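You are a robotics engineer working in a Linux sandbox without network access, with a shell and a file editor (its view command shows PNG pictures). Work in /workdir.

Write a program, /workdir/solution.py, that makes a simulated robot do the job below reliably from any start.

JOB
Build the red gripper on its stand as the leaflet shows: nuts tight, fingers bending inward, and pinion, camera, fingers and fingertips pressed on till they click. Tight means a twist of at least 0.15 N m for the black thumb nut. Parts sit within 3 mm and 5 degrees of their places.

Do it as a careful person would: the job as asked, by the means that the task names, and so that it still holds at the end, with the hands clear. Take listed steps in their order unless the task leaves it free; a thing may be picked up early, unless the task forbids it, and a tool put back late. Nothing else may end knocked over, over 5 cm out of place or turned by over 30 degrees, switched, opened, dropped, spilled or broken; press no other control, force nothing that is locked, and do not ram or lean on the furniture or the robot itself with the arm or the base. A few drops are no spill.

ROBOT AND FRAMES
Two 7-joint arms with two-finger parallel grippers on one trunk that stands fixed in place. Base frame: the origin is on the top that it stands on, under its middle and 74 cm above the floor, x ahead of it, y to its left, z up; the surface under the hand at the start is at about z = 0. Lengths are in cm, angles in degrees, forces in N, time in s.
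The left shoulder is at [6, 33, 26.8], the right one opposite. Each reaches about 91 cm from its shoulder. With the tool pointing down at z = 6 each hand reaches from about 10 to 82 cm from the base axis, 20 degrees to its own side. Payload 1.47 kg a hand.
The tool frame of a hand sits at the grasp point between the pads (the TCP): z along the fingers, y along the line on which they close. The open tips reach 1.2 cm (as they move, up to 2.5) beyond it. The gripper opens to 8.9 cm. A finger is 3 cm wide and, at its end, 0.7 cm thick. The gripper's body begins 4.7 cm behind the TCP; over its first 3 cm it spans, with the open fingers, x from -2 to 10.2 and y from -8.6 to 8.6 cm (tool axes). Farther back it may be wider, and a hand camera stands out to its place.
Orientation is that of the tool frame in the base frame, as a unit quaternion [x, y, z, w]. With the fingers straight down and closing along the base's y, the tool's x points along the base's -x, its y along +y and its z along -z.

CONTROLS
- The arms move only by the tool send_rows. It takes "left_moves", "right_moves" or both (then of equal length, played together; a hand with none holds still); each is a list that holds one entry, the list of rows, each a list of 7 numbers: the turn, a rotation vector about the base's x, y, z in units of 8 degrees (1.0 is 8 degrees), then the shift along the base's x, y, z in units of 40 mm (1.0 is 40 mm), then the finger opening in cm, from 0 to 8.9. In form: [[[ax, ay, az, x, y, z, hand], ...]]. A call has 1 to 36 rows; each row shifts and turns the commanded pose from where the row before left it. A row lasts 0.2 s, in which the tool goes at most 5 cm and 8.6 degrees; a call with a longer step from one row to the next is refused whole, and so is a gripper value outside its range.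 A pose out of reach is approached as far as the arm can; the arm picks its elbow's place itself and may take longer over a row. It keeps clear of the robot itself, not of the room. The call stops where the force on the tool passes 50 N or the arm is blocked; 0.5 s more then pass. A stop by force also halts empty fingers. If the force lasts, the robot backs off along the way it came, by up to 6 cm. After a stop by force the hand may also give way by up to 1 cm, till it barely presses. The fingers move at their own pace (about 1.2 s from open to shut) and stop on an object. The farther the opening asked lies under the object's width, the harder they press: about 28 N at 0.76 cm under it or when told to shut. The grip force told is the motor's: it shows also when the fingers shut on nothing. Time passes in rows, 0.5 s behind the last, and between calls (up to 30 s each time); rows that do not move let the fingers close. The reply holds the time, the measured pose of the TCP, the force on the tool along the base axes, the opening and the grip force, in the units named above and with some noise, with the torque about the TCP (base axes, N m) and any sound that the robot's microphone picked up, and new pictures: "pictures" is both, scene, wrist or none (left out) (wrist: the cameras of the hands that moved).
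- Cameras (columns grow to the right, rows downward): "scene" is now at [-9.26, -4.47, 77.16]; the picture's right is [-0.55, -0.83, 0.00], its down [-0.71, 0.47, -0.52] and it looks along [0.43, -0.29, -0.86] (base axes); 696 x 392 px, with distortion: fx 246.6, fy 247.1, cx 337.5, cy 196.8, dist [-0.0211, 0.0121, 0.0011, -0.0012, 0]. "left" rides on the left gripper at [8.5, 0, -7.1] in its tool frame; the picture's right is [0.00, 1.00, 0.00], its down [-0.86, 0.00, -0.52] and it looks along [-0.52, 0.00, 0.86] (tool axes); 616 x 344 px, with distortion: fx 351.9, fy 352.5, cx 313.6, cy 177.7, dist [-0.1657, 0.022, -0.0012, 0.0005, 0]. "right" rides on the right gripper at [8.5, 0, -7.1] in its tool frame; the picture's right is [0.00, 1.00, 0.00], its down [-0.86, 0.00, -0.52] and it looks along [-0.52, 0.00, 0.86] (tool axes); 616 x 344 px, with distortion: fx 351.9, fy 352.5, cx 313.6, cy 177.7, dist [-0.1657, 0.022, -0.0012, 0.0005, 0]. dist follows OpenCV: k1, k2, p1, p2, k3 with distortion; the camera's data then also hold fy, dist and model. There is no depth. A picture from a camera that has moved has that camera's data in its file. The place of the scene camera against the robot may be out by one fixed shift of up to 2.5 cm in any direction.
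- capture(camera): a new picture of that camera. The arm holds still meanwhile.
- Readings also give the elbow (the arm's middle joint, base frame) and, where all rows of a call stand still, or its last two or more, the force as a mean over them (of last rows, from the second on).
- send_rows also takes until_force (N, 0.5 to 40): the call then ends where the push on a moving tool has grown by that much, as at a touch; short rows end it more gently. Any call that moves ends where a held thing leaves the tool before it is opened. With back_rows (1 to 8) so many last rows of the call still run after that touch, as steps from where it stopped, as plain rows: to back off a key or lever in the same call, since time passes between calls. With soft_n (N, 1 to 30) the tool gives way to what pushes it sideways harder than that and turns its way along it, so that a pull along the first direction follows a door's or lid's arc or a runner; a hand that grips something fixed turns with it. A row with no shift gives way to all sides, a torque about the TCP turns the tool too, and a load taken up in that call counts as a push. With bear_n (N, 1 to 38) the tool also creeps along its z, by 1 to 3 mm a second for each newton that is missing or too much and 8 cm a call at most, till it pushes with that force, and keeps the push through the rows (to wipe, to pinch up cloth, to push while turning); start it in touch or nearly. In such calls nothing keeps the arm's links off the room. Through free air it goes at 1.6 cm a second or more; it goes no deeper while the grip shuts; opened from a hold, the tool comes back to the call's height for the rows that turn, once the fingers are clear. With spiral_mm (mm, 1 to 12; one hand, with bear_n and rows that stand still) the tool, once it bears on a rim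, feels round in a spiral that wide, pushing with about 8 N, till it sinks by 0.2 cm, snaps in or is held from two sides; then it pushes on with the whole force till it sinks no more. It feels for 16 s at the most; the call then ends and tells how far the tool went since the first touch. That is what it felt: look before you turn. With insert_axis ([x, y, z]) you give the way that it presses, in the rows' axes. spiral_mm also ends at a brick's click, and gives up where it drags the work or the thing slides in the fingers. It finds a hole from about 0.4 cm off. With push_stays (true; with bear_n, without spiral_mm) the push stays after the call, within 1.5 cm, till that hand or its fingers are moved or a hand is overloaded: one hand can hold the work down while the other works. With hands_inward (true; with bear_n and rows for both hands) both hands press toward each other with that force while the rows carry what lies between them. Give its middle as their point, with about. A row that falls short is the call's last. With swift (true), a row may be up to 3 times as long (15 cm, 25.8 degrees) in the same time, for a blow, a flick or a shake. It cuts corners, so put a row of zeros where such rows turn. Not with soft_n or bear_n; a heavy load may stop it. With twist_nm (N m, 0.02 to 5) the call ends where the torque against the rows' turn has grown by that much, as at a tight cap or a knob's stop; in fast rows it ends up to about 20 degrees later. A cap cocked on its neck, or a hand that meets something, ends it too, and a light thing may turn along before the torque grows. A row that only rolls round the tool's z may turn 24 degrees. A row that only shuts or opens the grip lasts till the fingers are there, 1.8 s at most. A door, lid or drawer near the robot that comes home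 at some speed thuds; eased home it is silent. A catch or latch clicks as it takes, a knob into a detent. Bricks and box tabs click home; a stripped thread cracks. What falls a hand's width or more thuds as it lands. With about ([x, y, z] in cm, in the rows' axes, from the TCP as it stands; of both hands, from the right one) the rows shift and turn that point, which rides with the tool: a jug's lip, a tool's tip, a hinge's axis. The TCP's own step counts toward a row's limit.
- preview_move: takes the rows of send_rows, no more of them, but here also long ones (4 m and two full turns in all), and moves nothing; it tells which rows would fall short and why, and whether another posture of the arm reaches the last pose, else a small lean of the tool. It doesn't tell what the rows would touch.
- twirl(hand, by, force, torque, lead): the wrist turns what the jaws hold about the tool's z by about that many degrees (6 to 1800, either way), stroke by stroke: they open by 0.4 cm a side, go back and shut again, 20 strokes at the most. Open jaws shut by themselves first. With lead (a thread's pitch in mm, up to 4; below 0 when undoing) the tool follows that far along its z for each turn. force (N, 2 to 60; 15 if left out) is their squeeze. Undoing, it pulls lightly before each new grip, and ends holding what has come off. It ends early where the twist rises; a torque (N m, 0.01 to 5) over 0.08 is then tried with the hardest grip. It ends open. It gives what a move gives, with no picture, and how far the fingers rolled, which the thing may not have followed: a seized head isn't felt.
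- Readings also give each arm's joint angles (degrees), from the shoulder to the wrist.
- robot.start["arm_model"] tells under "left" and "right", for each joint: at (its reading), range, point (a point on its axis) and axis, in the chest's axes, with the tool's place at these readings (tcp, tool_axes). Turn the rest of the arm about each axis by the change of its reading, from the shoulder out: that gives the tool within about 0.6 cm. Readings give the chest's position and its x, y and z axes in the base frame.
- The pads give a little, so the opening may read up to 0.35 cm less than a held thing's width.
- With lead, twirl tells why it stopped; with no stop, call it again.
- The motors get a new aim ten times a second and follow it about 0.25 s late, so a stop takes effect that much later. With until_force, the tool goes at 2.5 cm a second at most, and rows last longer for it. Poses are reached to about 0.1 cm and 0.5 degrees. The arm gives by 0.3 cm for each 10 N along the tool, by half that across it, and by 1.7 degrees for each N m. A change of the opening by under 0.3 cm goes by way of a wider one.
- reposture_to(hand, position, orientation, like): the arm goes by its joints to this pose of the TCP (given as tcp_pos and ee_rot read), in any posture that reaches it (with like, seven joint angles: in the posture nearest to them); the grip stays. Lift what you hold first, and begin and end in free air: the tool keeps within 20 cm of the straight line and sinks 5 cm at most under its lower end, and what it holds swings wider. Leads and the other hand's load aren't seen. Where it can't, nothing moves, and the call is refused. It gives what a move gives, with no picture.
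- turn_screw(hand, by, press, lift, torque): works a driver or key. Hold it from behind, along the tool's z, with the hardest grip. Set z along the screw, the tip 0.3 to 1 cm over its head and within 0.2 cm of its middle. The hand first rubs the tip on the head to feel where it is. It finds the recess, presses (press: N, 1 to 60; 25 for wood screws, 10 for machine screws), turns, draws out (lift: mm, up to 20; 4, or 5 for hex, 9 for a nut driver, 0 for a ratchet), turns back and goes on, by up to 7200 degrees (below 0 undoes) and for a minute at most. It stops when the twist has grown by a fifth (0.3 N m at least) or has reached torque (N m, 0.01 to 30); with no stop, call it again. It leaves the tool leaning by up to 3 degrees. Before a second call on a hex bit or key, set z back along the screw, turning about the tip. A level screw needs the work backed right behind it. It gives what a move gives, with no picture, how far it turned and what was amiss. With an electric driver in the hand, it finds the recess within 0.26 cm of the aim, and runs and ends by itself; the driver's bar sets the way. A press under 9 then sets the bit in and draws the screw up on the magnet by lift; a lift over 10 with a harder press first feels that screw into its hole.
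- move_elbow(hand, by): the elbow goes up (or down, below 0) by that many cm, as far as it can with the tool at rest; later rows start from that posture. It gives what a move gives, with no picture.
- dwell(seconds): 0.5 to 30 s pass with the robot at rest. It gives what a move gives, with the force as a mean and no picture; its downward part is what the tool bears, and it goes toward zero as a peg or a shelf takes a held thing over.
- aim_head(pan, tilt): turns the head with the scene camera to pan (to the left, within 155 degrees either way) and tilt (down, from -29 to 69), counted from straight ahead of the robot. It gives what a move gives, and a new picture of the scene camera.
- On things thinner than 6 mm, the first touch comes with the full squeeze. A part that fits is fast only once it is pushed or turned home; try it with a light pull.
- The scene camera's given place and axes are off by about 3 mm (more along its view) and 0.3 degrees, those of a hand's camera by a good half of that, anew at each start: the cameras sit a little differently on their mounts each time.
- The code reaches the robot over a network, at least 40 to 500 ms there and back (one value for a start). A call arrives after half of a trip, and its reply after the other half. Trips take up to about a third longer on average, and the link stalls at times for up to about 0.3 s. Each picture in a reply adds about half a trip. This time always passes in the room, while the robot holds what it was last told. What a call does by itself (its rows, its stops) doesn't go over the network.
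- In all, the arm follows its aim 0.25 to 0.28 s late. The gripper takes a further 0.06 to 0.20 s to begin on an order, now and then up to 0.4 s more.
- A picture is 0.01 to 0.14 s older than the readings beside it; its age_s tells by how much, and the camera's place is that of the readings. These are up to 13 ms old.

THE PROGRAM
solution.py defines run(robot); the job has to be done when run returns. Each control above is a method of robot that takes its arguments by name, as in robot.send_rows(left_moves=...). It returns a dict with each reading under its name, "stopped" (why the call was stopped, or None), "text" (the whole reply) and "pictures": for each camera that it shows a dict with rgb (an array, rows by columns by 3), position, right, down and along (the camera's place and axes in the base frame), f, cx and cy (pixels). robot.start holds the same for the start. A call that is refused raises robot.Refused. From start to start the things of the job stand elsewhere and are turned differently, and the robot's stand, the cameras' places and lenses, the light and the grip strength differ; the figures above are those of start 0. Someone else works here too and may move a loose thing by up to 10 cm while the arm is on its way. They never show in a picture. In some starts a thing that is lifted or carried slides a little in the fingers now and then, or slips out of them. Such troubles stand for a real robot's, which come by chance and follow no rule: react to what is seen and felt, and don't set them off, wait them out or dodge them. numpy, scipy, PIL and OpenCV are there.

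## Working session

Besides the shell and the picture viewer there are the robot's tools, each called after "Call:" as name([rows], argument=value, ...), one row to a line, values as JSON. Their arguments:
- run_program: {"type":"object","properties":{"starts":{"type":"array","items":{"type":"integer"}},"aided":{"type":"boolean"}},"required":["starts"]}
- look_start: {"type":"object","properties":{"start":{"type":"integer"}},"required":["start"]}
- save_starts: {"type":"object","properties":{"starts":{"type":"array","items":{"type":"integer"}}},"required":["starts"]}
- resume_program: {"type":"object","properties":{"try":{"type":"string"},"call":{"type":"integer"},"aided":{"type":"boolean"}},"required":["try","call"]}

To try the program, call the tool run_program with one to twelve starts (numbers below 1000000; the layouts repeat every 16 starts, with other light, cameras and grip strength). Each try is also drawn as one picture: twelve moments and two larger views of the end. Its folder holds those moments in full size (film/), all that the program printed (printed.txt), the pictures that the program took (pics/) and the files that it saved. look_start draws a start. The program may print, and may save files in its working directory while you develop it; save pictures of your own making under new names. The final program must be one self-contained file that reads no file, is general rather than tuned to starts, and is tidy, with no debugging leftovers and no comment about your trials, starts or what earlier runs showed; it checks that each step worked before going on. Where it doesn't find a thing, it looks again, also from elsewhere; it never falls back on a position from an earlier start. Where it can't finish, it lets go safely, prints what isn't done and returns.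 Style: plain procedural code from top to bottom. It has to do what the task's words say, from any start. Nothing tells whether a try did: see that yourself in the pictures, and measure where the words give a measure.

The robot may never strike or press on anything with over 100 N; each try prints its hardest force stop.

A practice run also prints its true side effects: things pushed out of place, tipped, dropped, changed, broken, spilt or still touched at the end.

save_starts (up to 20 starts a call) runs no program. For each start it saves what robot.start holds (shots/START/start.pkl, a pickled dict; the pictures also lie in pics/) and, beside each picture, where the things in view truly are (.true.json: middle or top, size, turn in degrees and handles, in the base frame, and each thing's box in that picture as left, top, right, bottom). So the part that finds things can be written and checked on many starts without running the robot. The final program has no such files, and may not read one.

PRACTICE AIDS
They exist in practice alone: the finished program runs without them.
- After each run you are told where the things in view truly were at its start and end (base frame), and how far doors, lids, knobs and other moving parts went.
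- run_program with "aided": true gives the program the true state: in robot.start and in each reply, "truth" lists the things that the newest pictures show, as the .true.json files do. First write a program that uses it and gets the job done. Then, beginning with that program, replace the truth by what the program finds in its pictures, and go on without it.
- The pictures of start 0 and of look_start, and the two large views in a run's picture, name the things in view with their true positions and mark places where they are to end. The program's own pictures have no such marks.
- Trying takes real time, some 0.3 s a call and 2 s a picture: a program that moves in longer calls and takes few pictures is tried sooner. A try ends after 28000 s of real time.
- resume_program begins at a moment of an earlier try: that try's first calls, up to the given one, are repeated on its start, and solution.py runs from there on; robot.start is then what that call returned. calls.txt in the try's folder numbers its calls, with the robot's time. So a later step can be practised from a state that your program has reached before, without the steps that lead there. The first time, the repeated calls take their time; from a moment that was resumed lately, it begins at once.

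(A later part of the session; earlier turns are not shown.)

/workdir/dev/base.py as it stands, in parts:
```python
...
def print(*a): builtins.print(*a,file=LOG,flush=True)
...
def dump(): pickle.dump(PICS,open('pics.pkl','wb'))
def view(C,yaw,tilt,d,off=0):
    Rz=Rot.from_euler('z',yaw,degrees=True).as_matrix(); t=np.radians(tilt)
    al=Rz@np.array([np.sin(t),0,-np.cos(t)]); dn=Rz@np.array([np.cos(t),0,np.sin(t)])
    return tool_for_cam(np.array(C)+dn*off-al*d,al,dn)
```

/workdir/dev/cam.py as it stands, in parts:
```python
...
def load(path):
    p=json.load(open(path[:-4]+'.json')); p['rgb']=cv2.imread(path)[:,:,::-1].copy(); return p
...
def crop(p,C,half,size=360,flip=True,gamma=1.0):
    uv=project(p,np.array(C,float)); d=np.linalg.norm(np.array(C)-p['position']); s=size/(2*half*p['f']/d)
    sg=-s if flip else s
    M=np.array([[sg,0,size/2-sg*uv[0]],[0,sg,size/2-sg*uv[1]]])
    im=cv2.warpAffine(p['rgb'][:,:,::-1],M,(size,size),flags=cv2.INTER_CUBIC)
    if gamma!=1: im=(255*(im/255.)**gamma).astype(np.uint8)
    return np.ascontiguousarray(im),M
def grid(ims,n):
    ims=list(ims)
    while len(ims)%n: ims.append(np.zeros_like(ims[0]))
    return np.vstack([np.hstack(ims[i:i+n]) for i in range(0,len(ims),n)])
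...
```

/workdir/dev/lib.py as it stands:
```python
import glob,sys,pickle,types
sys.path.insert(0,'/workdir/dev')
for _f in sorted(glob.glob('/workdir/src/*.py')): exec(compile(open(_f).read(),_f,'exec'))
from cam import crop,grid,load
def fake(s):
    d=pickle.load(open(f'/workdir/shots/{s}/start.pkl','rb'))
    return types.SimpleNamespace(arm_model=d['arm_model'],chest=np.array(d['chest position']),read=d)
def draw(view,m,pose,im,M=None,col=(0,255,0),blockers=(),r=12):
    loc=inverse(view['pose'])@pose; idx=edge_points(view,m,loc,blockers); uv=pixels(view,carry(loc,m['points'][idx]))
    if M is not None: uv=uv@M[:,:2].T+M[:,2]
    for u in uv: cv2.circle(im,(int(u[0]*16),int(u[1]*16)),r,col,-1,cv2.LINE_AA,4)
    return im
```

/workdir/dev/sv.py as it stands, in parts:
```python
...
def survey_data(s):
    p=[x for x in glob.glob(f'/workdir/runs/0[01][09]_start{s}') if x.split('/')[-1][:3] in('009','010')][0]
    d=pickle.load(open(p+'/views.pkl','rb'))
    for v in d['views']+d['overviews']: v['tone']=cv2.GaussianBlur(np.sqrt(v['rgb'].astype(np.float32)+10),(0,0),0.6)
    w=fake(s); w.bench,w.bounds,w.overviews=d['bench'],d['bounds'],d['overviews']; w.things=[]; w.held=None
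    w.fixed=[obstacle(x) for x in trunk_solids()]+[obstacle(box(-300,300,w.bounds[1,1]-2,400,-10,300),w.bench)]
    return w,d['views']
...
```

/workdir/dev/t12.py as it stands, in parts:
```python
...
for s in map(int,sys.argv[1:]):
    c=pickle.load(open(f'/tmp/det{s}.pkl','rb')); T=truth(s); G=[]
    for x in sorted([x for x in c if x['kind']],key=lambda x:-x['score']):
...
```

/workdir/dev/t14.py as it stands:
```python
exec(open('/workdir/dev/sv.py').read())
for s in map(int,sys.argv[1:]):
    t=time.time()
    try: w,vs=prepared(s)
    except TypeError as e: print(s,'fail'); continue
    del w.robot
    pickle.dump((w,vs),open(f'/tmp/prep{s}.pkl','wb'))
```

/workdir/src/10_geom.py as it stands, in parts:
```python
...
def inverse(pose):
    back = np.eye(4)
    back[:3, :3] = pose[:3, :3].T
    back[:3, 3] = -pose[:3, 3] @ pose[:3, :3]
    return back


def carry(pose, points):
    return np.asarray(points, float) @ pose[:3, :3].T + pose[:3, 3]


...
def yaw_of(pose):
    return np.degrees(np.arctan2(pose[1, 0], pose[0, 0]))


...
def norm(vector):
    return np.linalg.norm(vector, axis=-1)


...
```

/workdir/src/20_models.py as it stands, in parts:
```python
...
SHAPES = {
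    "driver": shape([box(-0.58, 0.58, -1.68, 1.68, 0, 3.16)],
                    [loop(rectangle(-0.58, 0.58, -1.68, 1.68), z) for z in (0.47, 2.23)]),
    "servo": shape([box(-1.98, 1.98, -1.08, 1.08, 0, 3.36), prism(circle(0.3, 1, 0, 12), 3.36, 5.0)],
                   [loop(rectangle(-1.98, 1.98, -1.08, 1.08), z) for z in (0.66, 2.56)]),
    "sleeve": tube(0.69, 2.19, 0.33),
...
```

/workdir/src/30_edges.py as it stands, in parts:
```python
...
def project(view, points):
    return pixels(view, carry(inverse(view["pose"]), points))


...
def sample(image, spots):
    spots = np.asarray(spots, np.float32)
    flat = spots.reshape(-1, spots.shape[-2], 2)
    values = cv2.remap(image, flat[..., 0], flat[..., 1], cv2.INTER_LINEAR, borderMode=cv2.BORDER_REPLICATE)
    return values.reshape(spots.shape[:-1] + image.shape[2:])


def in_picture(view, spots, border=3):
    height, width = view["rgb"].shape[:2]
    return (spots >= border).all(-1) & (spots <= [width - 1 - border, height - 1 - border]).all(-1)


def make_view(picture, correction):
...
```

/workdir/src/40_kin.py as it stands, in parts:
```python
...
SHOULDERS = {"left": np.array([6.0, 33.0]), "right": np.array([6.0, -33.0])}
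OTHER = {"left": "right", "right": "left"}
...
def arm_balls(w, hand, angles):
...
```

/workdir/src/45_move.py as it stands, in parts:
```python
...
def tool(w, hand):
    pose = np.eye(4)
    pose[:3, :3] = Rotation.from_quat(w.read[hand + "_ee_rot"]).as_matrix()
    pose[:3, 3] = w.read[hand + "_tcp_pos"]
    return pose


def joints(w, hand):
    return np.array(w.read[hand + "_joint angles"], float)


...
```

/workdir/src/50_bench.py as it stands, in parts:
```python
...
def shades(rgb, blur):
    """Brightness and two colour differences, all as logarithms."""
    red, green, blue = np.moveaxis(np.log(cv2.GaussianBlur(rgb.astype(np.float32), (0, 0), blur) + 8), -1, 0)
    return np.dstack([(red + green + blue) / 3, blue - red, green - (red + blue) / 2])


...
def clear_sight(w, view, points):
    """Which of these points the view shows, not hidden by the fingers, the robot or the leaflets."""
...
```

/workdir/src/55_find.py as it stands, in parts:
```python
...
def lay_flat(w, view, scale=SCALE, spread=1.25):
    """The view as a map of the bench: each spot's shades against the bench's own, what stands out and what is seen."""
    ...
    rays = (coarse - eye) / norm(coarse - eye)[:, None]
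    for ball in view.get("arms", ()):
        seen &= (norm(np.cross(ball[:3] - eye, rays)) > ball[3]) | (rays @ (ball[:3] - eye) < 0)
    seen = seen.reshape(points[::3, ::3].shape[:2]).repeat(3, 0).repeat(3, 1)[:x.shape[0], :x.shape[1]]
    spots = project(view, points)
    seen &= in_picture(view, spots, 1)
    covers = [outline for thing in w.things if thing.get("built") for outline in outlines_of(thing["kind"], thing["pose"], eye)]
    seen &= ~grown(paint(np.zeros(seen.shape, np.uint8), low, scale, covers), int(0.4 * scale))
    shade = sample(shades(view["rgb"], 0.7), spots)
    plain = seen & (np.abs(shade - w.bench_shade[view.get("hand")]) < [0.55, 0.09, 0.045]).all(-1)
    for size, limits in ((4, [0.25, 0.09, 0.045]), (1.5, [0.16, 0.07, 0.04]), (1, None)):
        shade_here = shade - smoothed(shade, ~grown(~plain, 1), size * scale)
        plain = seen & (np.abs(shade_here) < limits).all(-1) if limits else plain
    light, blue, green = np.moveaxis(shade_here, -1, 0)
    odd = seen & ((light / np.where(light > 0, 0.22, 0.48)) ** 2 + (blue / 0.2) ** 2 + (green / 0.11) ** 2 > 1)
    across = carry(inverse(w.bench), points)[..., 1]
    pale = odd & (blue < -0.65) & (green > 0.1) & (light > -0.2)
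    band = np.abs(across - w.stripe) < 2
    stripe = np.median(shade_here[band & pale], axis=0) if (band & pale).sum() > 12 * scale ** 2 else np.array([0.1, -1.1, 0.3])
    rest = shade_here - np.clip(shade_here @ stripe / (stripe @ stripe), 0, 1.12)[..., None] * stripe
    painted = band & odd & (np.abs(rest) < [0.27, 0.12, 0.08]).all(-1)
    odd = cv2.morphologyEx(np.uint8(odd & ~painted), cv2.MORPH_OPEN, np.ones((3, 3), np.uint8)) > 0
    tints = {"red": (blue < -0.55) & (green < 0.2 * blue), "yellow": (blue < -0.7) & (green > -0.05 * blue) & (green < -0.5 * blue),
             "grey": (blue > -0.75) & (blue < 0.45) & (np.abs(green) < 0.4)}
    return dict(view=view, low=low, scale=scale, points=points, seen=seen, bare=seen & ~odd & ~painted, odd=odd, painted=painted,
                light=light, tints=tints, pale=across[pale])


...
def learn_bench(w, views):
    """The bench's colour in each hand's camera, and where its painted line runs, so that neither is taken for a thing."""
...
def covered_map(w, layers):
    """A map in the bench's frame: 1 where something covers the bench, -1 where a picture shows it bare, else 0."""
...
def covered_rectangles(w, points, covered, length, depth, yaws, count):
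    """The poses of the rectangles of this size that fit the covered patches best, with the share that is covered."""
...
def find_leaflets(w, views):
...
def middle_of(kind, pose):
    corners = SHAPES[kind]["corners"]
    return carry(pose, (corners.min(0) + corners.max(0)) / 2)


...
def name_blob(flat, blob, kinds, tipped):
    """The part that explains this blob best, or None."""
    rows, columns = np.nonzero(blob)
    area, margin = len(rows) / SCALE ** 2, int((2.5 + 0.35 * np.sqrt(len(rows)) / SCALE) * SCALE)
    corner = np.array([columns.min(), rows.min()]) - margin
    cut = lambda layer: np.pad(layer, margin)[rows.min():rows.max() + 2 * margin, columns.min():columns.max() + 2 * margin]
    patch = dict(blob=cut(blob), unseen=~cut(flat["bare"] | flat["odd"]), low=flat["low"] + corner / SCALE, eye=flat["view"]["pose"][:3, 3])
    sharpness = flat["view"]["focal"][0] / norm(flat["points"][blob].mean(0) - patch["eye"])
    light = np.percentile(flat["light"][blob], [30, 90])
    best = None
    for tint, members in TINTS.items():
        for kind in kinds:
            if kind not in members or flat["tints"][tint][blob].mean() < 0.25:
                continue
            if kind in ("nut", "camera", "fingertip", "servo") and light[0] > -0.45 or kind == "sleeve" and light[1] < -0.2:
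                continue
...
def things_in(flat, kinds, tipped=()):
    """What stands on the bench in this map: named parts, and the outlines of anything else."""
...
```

```bash
cd /workdir && cat > dev/t15.py <<'E'
exec(open('/workdir/dev/sv.py').read())
ims=[]
for s in map(int,sys.argv[1:]):
    w,vs=survey_data(s); w.stripe=999; w.robot=types.SimpleNamespace(start=w.read)
    for v in w.overviews: v['arms']=np.vstack([np.vstack([arm_balls(w,h,joints(w,h))[1][0],[[*carry(tool(w,h),[2,0,-7]),11],[*SHOULDERS[h],27,9]]]) for h in OTHER])
    sh=shades(w.overviews[-1]['rgb'],1.5).reshape(-1,3); w.bench_shade={None:np.median(sh[sh[:,1]>np.percentile(sh[:,1],85)],0)}
    learn_bench(w,vs); find_leaflets(w,vs)
    points, covered = covered_map(w, [[lay_flat(w, view, 4, 1.4) for view in vs]])
    print([(p[:2,3].round(),round(yaw_of(p)),round(float(sc),2)) for p,sc in covered_rectangles(w, points, covered, 17.2, 11.3, np.arange(-90, 90, 3.0), 4)])
    ims.append(cv2.resize(np.uint8(127+127*covered[::-1,120:-120]),(880,340),interpolation=cv2.INTER_NEAREST))
cv2.imwrite('v/a.png',np.vstack(ims))
E
python3 dev/t15.py 1 5 6
```

```text
[(array([56., 83.]), -90, 1.25), (array([61., 96.]), -96, 0.49), (array([72., 76.]), -84, 0.44), (array([57., 32.]), -174, 0.32)]
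[(array([92., 38.]), 138, 0.9), (array([28., 15.]), -132, 0.8), (array([85., 67.]), -48, 0.37), (array([ 46., -16.]), -138, 0.34)]
[(array([55., 35.]), -90, 0.35), (array([58., 64.]), -177, 0.32), (array([ 55., -36.]), -87, 0.32), (array([57., -7.]), -180, 0.31)]
```

View /workdir/v/a.png

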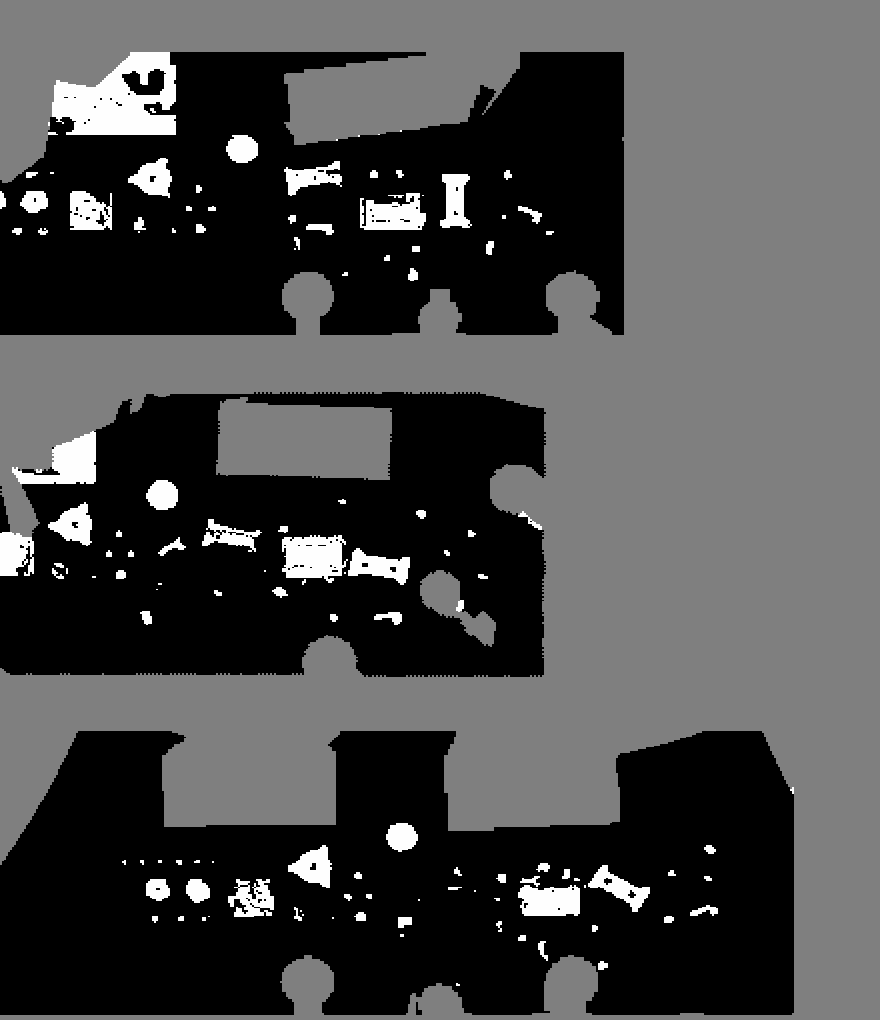

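```bash
cd /workdir && cat > dev/t16.py <<'E'
exec(open('/workdir/dev/sv.py').read())
ST={0:(29.2,-48,-90),1:(29.3,12.1,-90),2:(29.3,12.1,-90),12:(29.3,12.1,-90),3:(29.3,-28,-90),6:(29.3,-28,-90),13:(29.3,-28,-90),9:(29.3,-37.9,-90),4:(24.2,17.1,-90),11:(24.2,17.1,-90),14:(19,6.7,-90),5:(29.2,16.1,-135),7:(29.2,16.1,-135),8:(29.2,16.1,-135),10:(29.2,16.1,-135),15:(29.6,15.4,-135)}
ims=[]
for s in map(int,sys.argv[1:]):
    w,vs=survey_data(s); P=np.array([*ST[s][:2],0])
    v=min([v for v in vs if clear_sight(w,v,P[None])[0]],key=lambda v:norm(project(v,P)-[308,150]))
    sh=shades(v['rgb'],1.2); m=np.median(sh.reshape(-1,3),0); d=sh-m
    print(s,v['hand'],m)
    ims.append(np.hstack([v['rgb'][:,:,::-1],cv2.applyColorMap(np.uint8(np.clip(128+d[...,1]*400,0,255)),cv2.COLORMAP_JET)]))
cv2.imwrite('v/a.png',np.vstack(ims))
E
python3 dev/t16.py 1 6 12
```

```text
1 left [4.95 0.11 0.06]
6 right [ 5.09 -0.02  0.04]
12 left [5.14 0.06 0.05]
```

View /workdir/v/a.png

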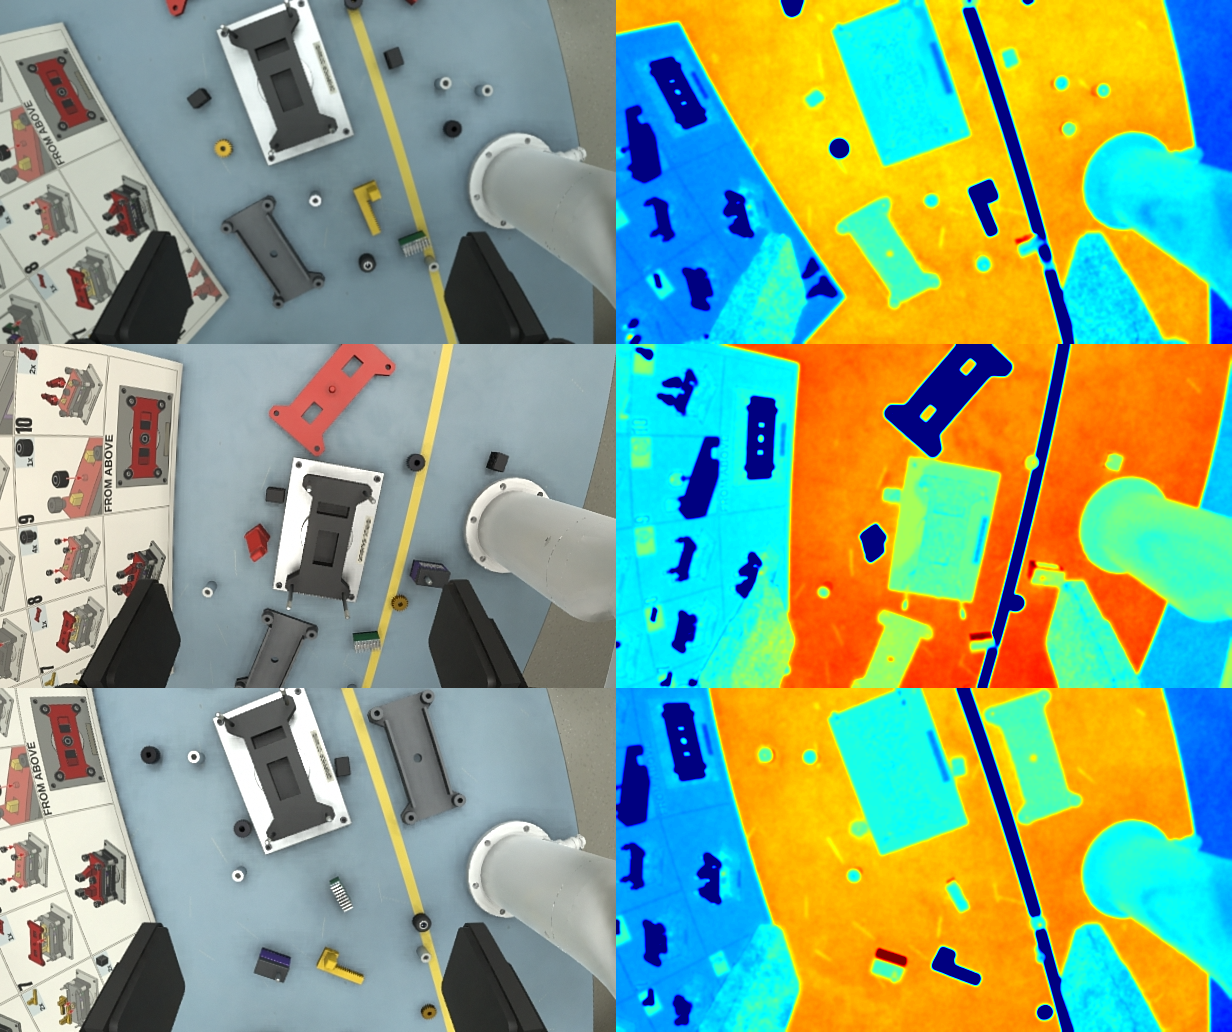

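```bash
cd /workdir && python3 - <<'E'
s=open('src/55_find.py').read()
old=s[s.index('    light, blue, green = np.moveaxis(shade_here'):s.index('    across = carry(inverse(w.bench), points)')]
new='''    light, blue, green = np.moveaxis(shade_here, -1, 0)
    hue = np.hypot(blue / np.where(blue > 0, 0.2, 0.115), green / 0.1)
    hue *= hue > 0.3 * cv2.dilate(hue, np.ones((5, 5), np.uint8))
    odd = seen & (np.hypot(light / np.where(light > 0, 0.22, 0.5), hue) > 1)
'''
s=s.replace(old,new)
s=s.replace("shade = sample(shades(view[\"rgb\"], 0.7), spots)","shade = sample(shades(view[\"rgb\"], 0.8), spots)")
s=s.replace("light=light, tints=tints,","light=light, shade=shade_here, ground=shade - shade_here, tints=tints,")
open('src/55_find.py','w').write(s)
E
python3 dev/t15.py 1 5 6
```

```text
[(array([29., 13.]), -87, 1.2), (array([55., 75.]), -93, 0.31), (array([62., 30.]), -81, 0.3), (array([58.,  2.]), -81, 0.23)]
[(array([29., 16.]), -132, 1.41), (array([84., 67.]), -48, 0.8), (array([  3., -32.]), -180, 0.37), (array([ 46., -16.]), -138, 0.34)]
[(array([ 30., -28.]), -84, 0.99), (array([55., 35.]), -90, 0.35), (array([ 54., -10.]), -87, 0.33), (array([58., 64.]), -177, 0.32)]
```

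View /workdir/v/a.png

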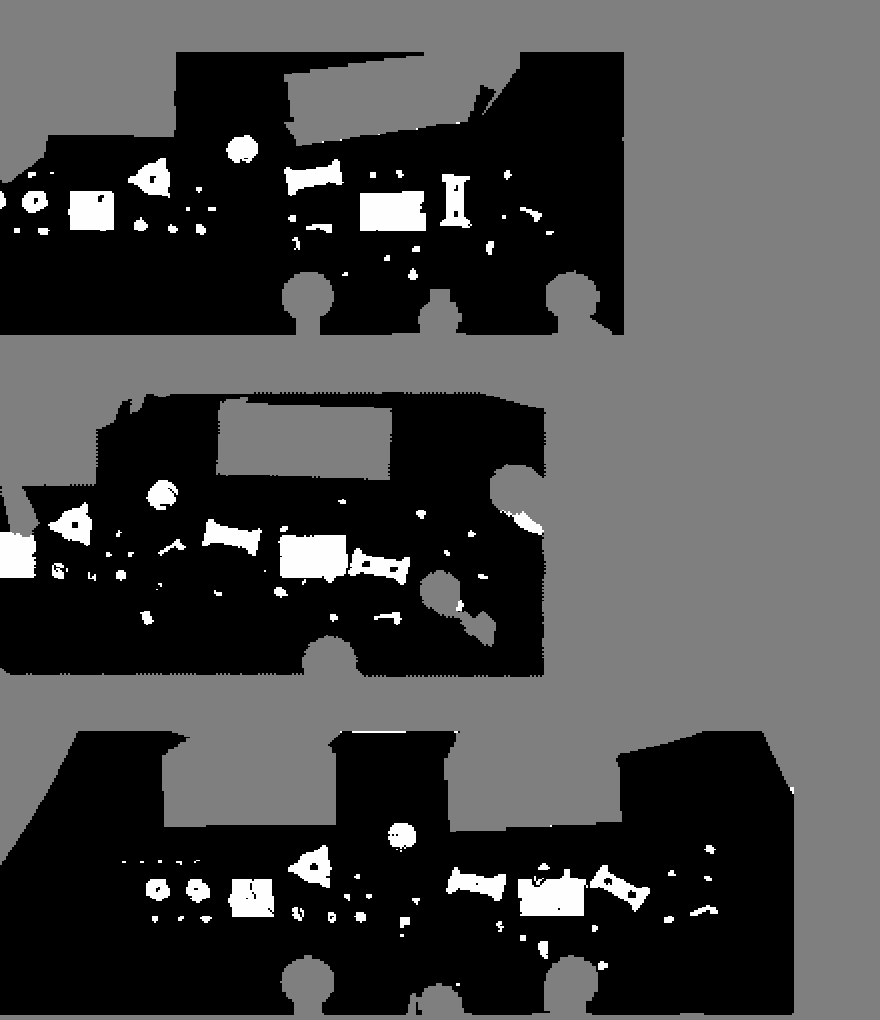

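```bash
cd /workdir && cat > dev/t11.py <<'E'
exec(open('/workdir/dev/sv.py').read())
for s in map(int,sys.argv[1:]):
    w,vs=pickle.load(open(f'/tmp/prep{s}.pkl','rb')); t=time.time(); c=[]
    for k,v in enumerate(vs):
        f=lay_flat(w,v)
        c+=[dict(x,view=k) for x in things_in(f,[k for k in SHAPES if k!='stand'])]
    pickle.dump(c,open(f'/tmp/det{s}.pkl','wb')); print(s,'time',round(time.time()-t,1),end='; ')
E
cat > dev/par.sh <<'E'
#!/bin/bash
export OMP_NUM_THREADS=1
python3 $1 0 1 2 3 4 5 6 7 > /tmp/o1 2>&1 &
python3 $1 8 9 10 11 12 13 14 15 > /tmp/o2 2>&1
wait; cat /tmp/o1 /tmp/o2
E
chmod +x dev/par.sh; dev/par.sh dev/t14.py | cut -c1-70; dev/par.sh dev/t11.py
cat > dev/t17.py <<'E'
exec(open('/workdir/dev/sv.py').read())
kinds=sys.argv[1].split(','); ims=[]
for kind in kinds:
  n=0
  for s in map(int,sys.argv[2:]):
    w,vs=pickle.load(open(f'/tmp/prep{s}.pkl','rb')); c=pickle.load(open(f'/tmp/det{s}.pkl','rb')); G=[]
    for x in sorted([x for x in c if x['kind']==kind],key=lambda x:-x['sharpness']):
        m=middle_of(x['kind'],x['pose'])
        if any(norm(m-g)<1.5 for g in G): continue
        G.append(m); v=vs[x['view']]; uv=project(v,m); k=2.3*x['sharpness']; M=np.array([[45/k,0,45-45/k*uv[0]],[0,45/k,45-45/k*uv[1]]])
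        im=cv2.warpAffine(v['rgb'][:,:,::-1],M,(90,90),flags=cv2.INTER_CUBIC); im=np.uint8(255*(im/255.)**.75)
        cv2.putText(im,f"{s}{kind[:3]}",(1,9),0,.35,(0,0,255),1); cv2.putText(im,f"{x['agreement']:.2f} {x['support']:.2f}",(1,87),0,.35,(0,0,255),1); ims.append(im)
cv2.imwrite('v/a.png',grid(ims,14))
E
python3 dev/t17.py nut,camera,fingertip 0 1 3 5 6 8 10 13
```

```text
0 2 [ 29.39 -48.05] -89.8 [0.74, 0.69, 0.74, 0.7, 0.24, 0.24, 0.0, 0.0
1 2 [29.12 12.09] -90.1 [0.77, 0.71, 0.8, 0.73, 0.28, 0.28, 0.31, 0.31
2 2 [29.32 12.34] -90.0 [0.79, 0.73, 0.81, 0.75, 0.26, 0.26, 0.24, 0.2
3 2 [ 29.35 -28.02] -90.1 [0.73, 0.67, 0.78, 0.72, 0.3, 0.3, 0.26, 0.2
4 2 [24.4  17.04] -89.8 [0.81, 0.76, 0.76, 0.7, 0.32, 0.31, 0.32, 0.32
5 3 [29.16 16.14] -135.1 [0.79, 0.74, 0.75, 0.69, 0.24, 0.25, 0.0, 0.0
6 2 [ 29.68 -28.09] -89.9 [0.78, 0.73, 0.77, 0.7, 0.2, 0.19, 0.24, 0.2
7 3 [29.37 16.22] -134.9 [0.75, 0.7, 0.71, 0.7, 0.26, 0.26, 0.0, 0.0, 
8 3 [29.36 16.35] -135.1 [0.76, 0.71, 0.75, 0.7, 0.34, 0.35, 0.0, 0.0,
9 2 [ 29.25 -37.97] -90.0 [0.78, 0.74, 0.75, 0.68, 0.21, 0.21, 0.25, 0
10 3 [29.64 15.82] -135.2 [0.81, 0.75, 0.54, 0.5, 0.45, 0.54, 0.41, 0.
11 3 [24.15 17.12] -89.9 [0.8, 0.75, 0.75, 0.69, 0.26, 0.25, 0.3, 0.3,
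12 2 [29.17 11.87] -90.0 [0.72, 0.66, 0.75, 0.69, 0.23, 0.23, 0.33, 0.
13 2 [ 29.1  -28.06] -90.1 [0.82, 0.76, 0.67, 0.63, 0.16, 0.16, 0.31, 
14 2 [19.31  6.7 ] -89.9 [0.72, 0.66, 0.76, 0.71, 0.23, 0.24, 0.2, 0.2
15 3 [29.62 16.02] -135.0 [0.76, 0.71, 0.76, 0.75, 0.3, 0.3, 0.35, 0.3
0 time 12.1; 1 time 10.0; 2 time 9.3; 3 time 11.0; 4 time 8.8; 5 time 8.5; 6 time 10.4; 7 time 9.3; 8 time 8.8; 9 time 11.0; 10 time 11.0; 11 time 9.6; 12 time 9.6; 13 time 10.3; 14 time 8.6; 15 time 7.8; 
```

View /workdir/v/a.png

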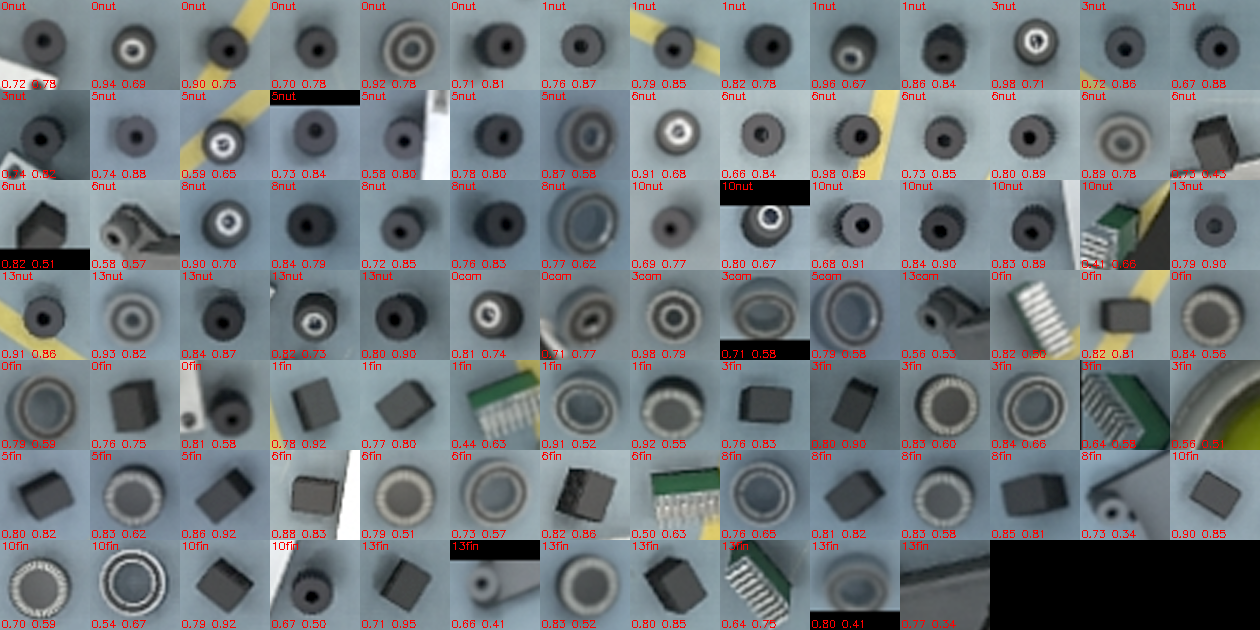

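```bash
cd /workdir && python3 dev/t17.py "sleeve,pinion,other gear,driver,servo" 0 1 3 5 6 8 10 13
```

```text
(no output)
```

View /workdir/v/a.png

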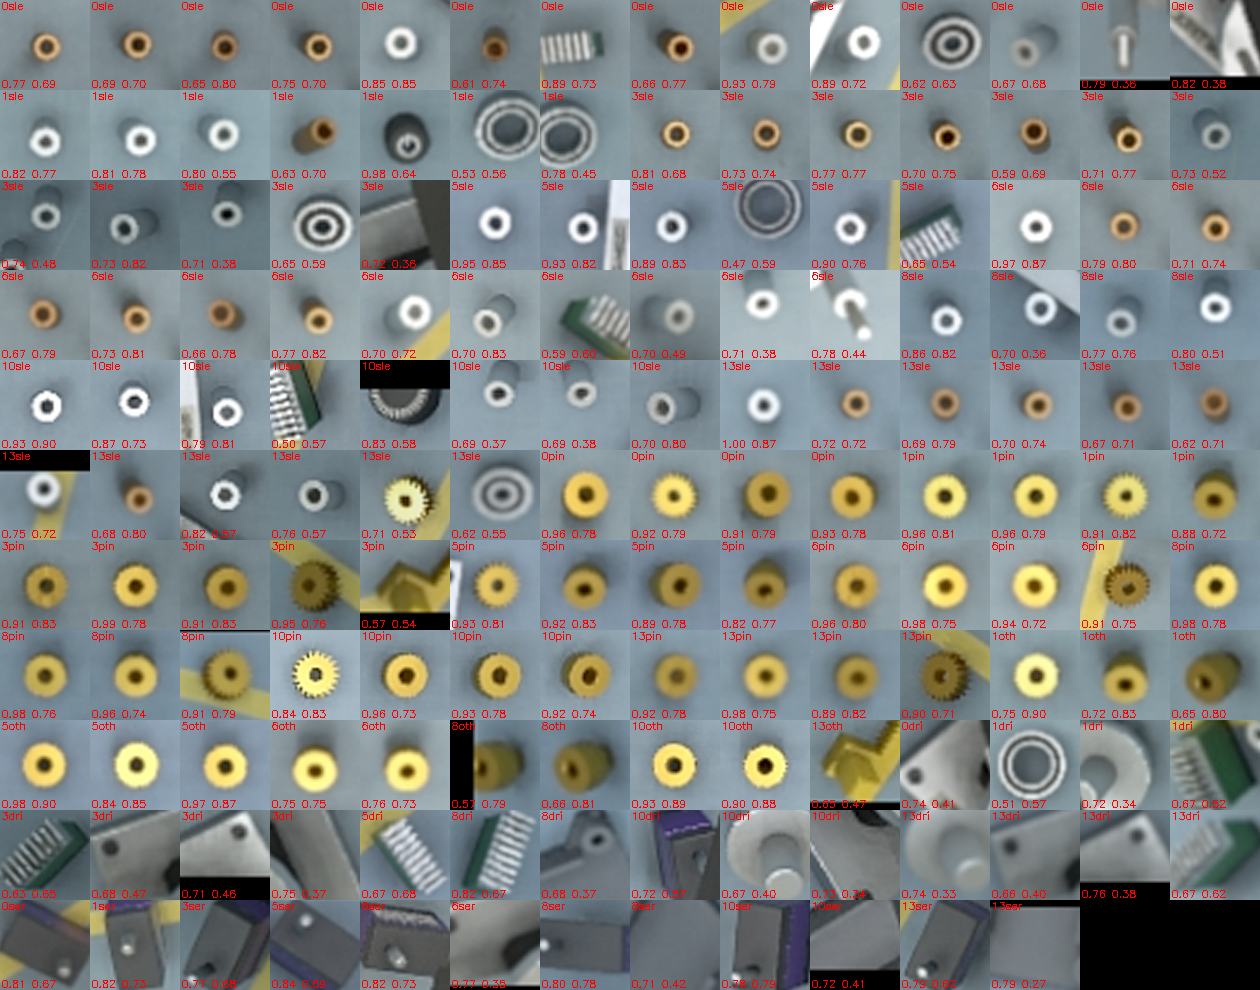

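```bash
cd /workdir && python3 - <<'E'
import pickle,numpy as np,cv2
P=pickle.load(open('runs/006_start1/pics.pkl','rb'))
print(type(P),len(P)); print([ (p.get('name'),np.round(p['position']).tolist()) for p in P][:70] if isinstance(P,list) else list(P)[:70])
E
sed -n 1,60p dev/measure.py; grep -h -o '"name": "[^"]*"\|"size": \[[^]]*\]' shots/*/pics/*.true.json | paste - - | sort | uniq -c
```

```text
<class 'list'> 34
[(None, [19.0, -12.0, 22.0]), (None, [33.0, -13.0, 14.0]), (None, [20.0, 1.0, 14.0]), (None, [14.0, -7.0, 19.0]), (None, [29.0, -22.0, 21.0]), (None, [42.0, -27.0, 14.0]), (None, [33.0, -9.0, 14.0]), (None, [36.0, -18.0, 18.0]), (None, [39.0, -17.0, 22.0]), (None, [47.0, -7.0, 14.0]), (None, [28.0, -9.0, 15.0]), (None, [30.0, -28.0, 15.0]), (None, [49.0, -25.0, 15.0]), (None, [31.0, -18.0, 19.0]), (None, [32.0, -4.0, 23.0]), (None, [32.0, -17.0, 18.0]), (None, [21.0, 2.0, 17.0]), (None, [28.0, -16.0, 22.0]), (None, [21.0, -4.0, 11.0]), (None, [40.0, -16.0, 13.0]), (None, [22.0, 45.0, 37.0]), (None, [36.0, 44.0, 17.0]), (None, [52.0, 34.0, 16.0]), (None, [29.0, 24.0, 15.0]), (None, [27.0, 34.0, 20.0]), (None, [27.0, 47.0, 12.0]), (None, [29.0, 22.0, 12.0]), (None, [36.0, 34.0, 14.0]), (None, [22.0, 39.0, 21.0]), (None, [22.0, 52.0, 13.0]), (None, [34.0, 39.0, 13.0]), (None, [31.0, 14.0, 13.0]), (None, [17.0, -1.0, 13.0]), (None, [33.0, 27.0, 13.0])]
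import sys,glob; sys.path.insert(0,'dev')
from cam import load,crop,grid,pickle
from pm import *
P=pickle.load(open('runs/006_start1/pics.pkl','rb'))
for f in sorted(glob.glob('runs/005_start1/pics/*right.png'))[14:]:
    p=load(f); p['hand']='right'; p['tag']='stand'; P.append(p)
V=[make_view(p,np.eye(4)) for p in P]
def fingers(w):
    tip=1.2+5.5*np.sqrt(1-((w/2-.9)/5.5)**2)-4.204
    return [faces(prism(s*rectangle(-1.7,1.7,w/2-.2,w/2+1.4),-4,tip+.15)) for s in(1,-1)]
CAM=np.eye(4); CAM[:3,:3]=np.array([[0,1,0],[-0.8565,0,-0.5161],[-0.5161,0,0.8565]]).T; CAM[:3,3]=[8.5,0,-7.1]
for v in V: v['blockers']=[(fingers(8.9),inverse(CAM))]
T=[('stand',29,11.95,-90),('cover',32.1,-3.8,179),('deck',38.4,31.5,-80),('servo',19.5,-12.6,179),('driver',20.9,35.7,-88),('tip',16.7,13.5,-179),('nut',28,-16,0),('nut',19.1,6,0),('pinion',39.1,16.6,0),('sleeve',30.7,26.1,0),('sleeve',19.4,39.7,0),('sleeve',12.1,18.1,0),('cam',28.1,36.7,0)]
T=[(k,frame(x,y,0,a)) for k,x,y,a in T]+[('slider',frame(28.6,-22.1,0,70)@frame(-2.3,.55)),('slider',frame(24.4,29.9,0,94)@frame(-2.3,.55)),('finger',frame(38.7,-17.1,0,-127)@frame(-.3,0)),('finger',frame(11.9,6.8,0,-147)@frame(-.3,0))]
import cam as C
T[12]=('cam',frame(*C.onplane(P[24],C.project(P[24],[27,34.5,1])+np.array([150-60,150-253])*(6*352/18/300),1.65)[0][:2]))
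D={k:dict(v[1]) for k,v in PM.items()}; corr={'left':np.eye(4),'right':np.eye(4)}; foc=np.zeros(3)
keys=[(k,n) for k in D for n in D[k]]; ki={k:i for i,k in enumerate(keys)}
N=len(keys)+3*len(T)+12+3
f0=V[0]['focal'].copy(); c0=V[0]['centre'].copy()
for it,reach in enumerate([8,8,6,5,4,3,3,2,2,2,1.5,1.5,1.5]):
    M={k:shape(*PM[k][0](D[k])) for k in D}; H=np.zeros((N,N)); g=np.zeros(N); sup={}
    for ti,(k,W) in enumerate(T):
        m=M[k]; pr,f=bary(k,D[k],m); V0=verts(PM[k][0](D[k]))
        dP=[]
        for n in D[k]:
            dV=(verts(PM[k][0]({**D[k],n:D[k][n]+1e-3}))-V0); dP.append(dV[pr[:,0]]*(1-f[:,None])+dV[pr[:,1]]*f[:,None])
        for p,v in zip(P,V):
            v['pose']=v['told']@corr[p['hand']]; v['focal']=f0+foc[0]; v['centre']=c0+foc[1:]; loc=inverse(v['pose'])@W
            if norm(loc[:3,3])>29 or not in_picture(v,pixels(v,loc[:3,3]),10) or loc[2,3]<5: continue
            idx=edge_points(v,m,loc,[(M[k2]['planes'],W2) for j,(k2,W2) in enumerate(T) if j!=ti and norm(W2[:3,3]-W[:3,3])<16])
            if len(idx)<10: continue
            sp,nr,off,cl=match_edges(v,m,loc,idx,reach); X=m['points'][idx]; J=np.zeros((len(idx),N))
            dd=lambda L,Y:((pixels(v,carry(L,Y))-sp)*nr).sum(1)*1e3
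            if it>=4:
                for n,d in zip(D[k],dP): J[:,ki[k,n]]=dd(loc,X+d[idx])
            for j,e in enumerate(np.eye(3)*1e-3): J[:,len(keys)+3*ti+j]=dd(loc@frame(e[0],e[1],0,e[2]),X)
            for j,e in enumerate(np.eye(6)*1e-3): J[:,N-15+j+6*(p['hand']=='left')]=dd(inverse(nudge(e[:3],e[3:]))@loc,X)
            if it>=7 and len(sys.argv)>1: J[:,N-3]=((sp-v['centre'])/v['focal']*nr).sum(1); J[:,N-2:]=nr
            w=cl*m['weights'][idx]/(1+(off/(.5*reach))**2)**2
            H+=J.T@(J*w[:,None]); g+=J.T@(w*off); sup.setdefault(ti,[]).append(float((cl*np.exp(-.5*(off/.7)**2)).mean()))
    s=np.linalg.solve(H+np.diag([200]*len(keys)+[1,1,.5]*len(T)+[5]*12+[.1]*3),g)
    for (k,n),i in ki.items(): D[k][n]+=s[i]
    T=[(k,W@frame(s[len(keys)+3*ti],s[len(keys)+3*ti+1],0,s[len(keys)+3*ti+2])) for ti,(k,W) in enumerate(T)]
    corr['right']=corr['right']@nudge(s[N-15:N-12],s[N-12:N-9]); corr['left']=corr['left']@nudge(s[N-9:N-6],s[N-6:N-3]); foc+=s[N-3:]
for h in corr: print(h,corr[h][:3,3].round(3),turn_between(np.eye(4),corr[h]).round(3))
print(foc)
for k in D: print(k,' '.join(f'{n}={x:.2f}' for n,x in D[k].items()))
for ti,(k,W) in enumerate(T): print(k,W[:2,3].round(2),round(yaw_of(W),1),len(sup.get(ti,[])),np.mean(sup.get(ti,[0])).round(2))
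pickle.dump((D,T,corr),open('dev/meas.pkl','wb'))
ims=[]
for i,ti,h in [(1,3,3.6),(3,3,3.6),(5,13,4),(7,13,4),(9,15,3.6),(10,15,3.6),(13,15,3.6),(18,6,1.8),(25,12,1.8),(29,4,2.8),(31,5,1.9),(33,8,1.5),(22,9,1.8),(23,2,6),(36,0,9)]:
    k,W=T[ti]; c=carry(W,(M[k]['corners'].min(0)+M[k]['corners'].max(0))/2); im,A=crop(P[i],c,h,310,gamma=.7); ims.append(draw(V[i],M[k],W,im,A))
cv2.imwrite('v/a.png',grid(ims,5))
    189 "name": "black thumb nut"	"size": [2.0, 2.0, 2.0]
     42 "name": "brass pinion"	"size": [2.0, 2.0, 0.9]
     60 "name": "gripper finger"	"size": [2.8, 2.2, 5.8]
     48 "name": "guide deck"	"size": [14.0, 7.8, 1.6]
     45 "name": "motor driver"	"size": [1.2, 3.4, 3.2]
     24 "name": "rubber fingertip"	"size": [1.5, 2.1, 2.0]
     45 "name": "servo motor"	"size": [4.0, 2.2, 5.0]
     48 "name": "slotted cover"	"size": [14.0, 7.8, 1.4]
    177 "name": "spacer sleeve"	"size": [1.4, 1.4, 2.2]
     90 "name": "toothed slider"	"size": [6.5, 2.9, 3.1]
```

```bash
cd /workdir && python3 - <<'E'
exec(open('dev/sv.py').read())
P=pickle.load(open('runs/006_start1/pics.pkl','rb')); D,T,corr=pickle.load(open('dev/meas.pkl','rb'))
ims=[]
for ti,h,n in [(4,2.6,5),(12,1.8,3),(5,1.9,2),(3,3.4,3),(8,1.6,2),(6,1.7,2),(15,3.6,3)]:
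    k,W=T[ti]; c=W[:3,3]+[0,0,{4:1.6,3:2.5,15:2.8}.get(ti,1)]
    o=sorted([p for p in P if in_picture(make_view(p,np.eye(4)),project(make_view(p,np.eye(4)),c),25)],key=lambda p:norm(np.array(p['position'])-c))
    for p in o[:n]: ims.append(crop(p,c,h,250,gamma=.6)[0])
cv2.imwrite('v/a.png',grid(ims,5))
E
```

```text
(no output)
```

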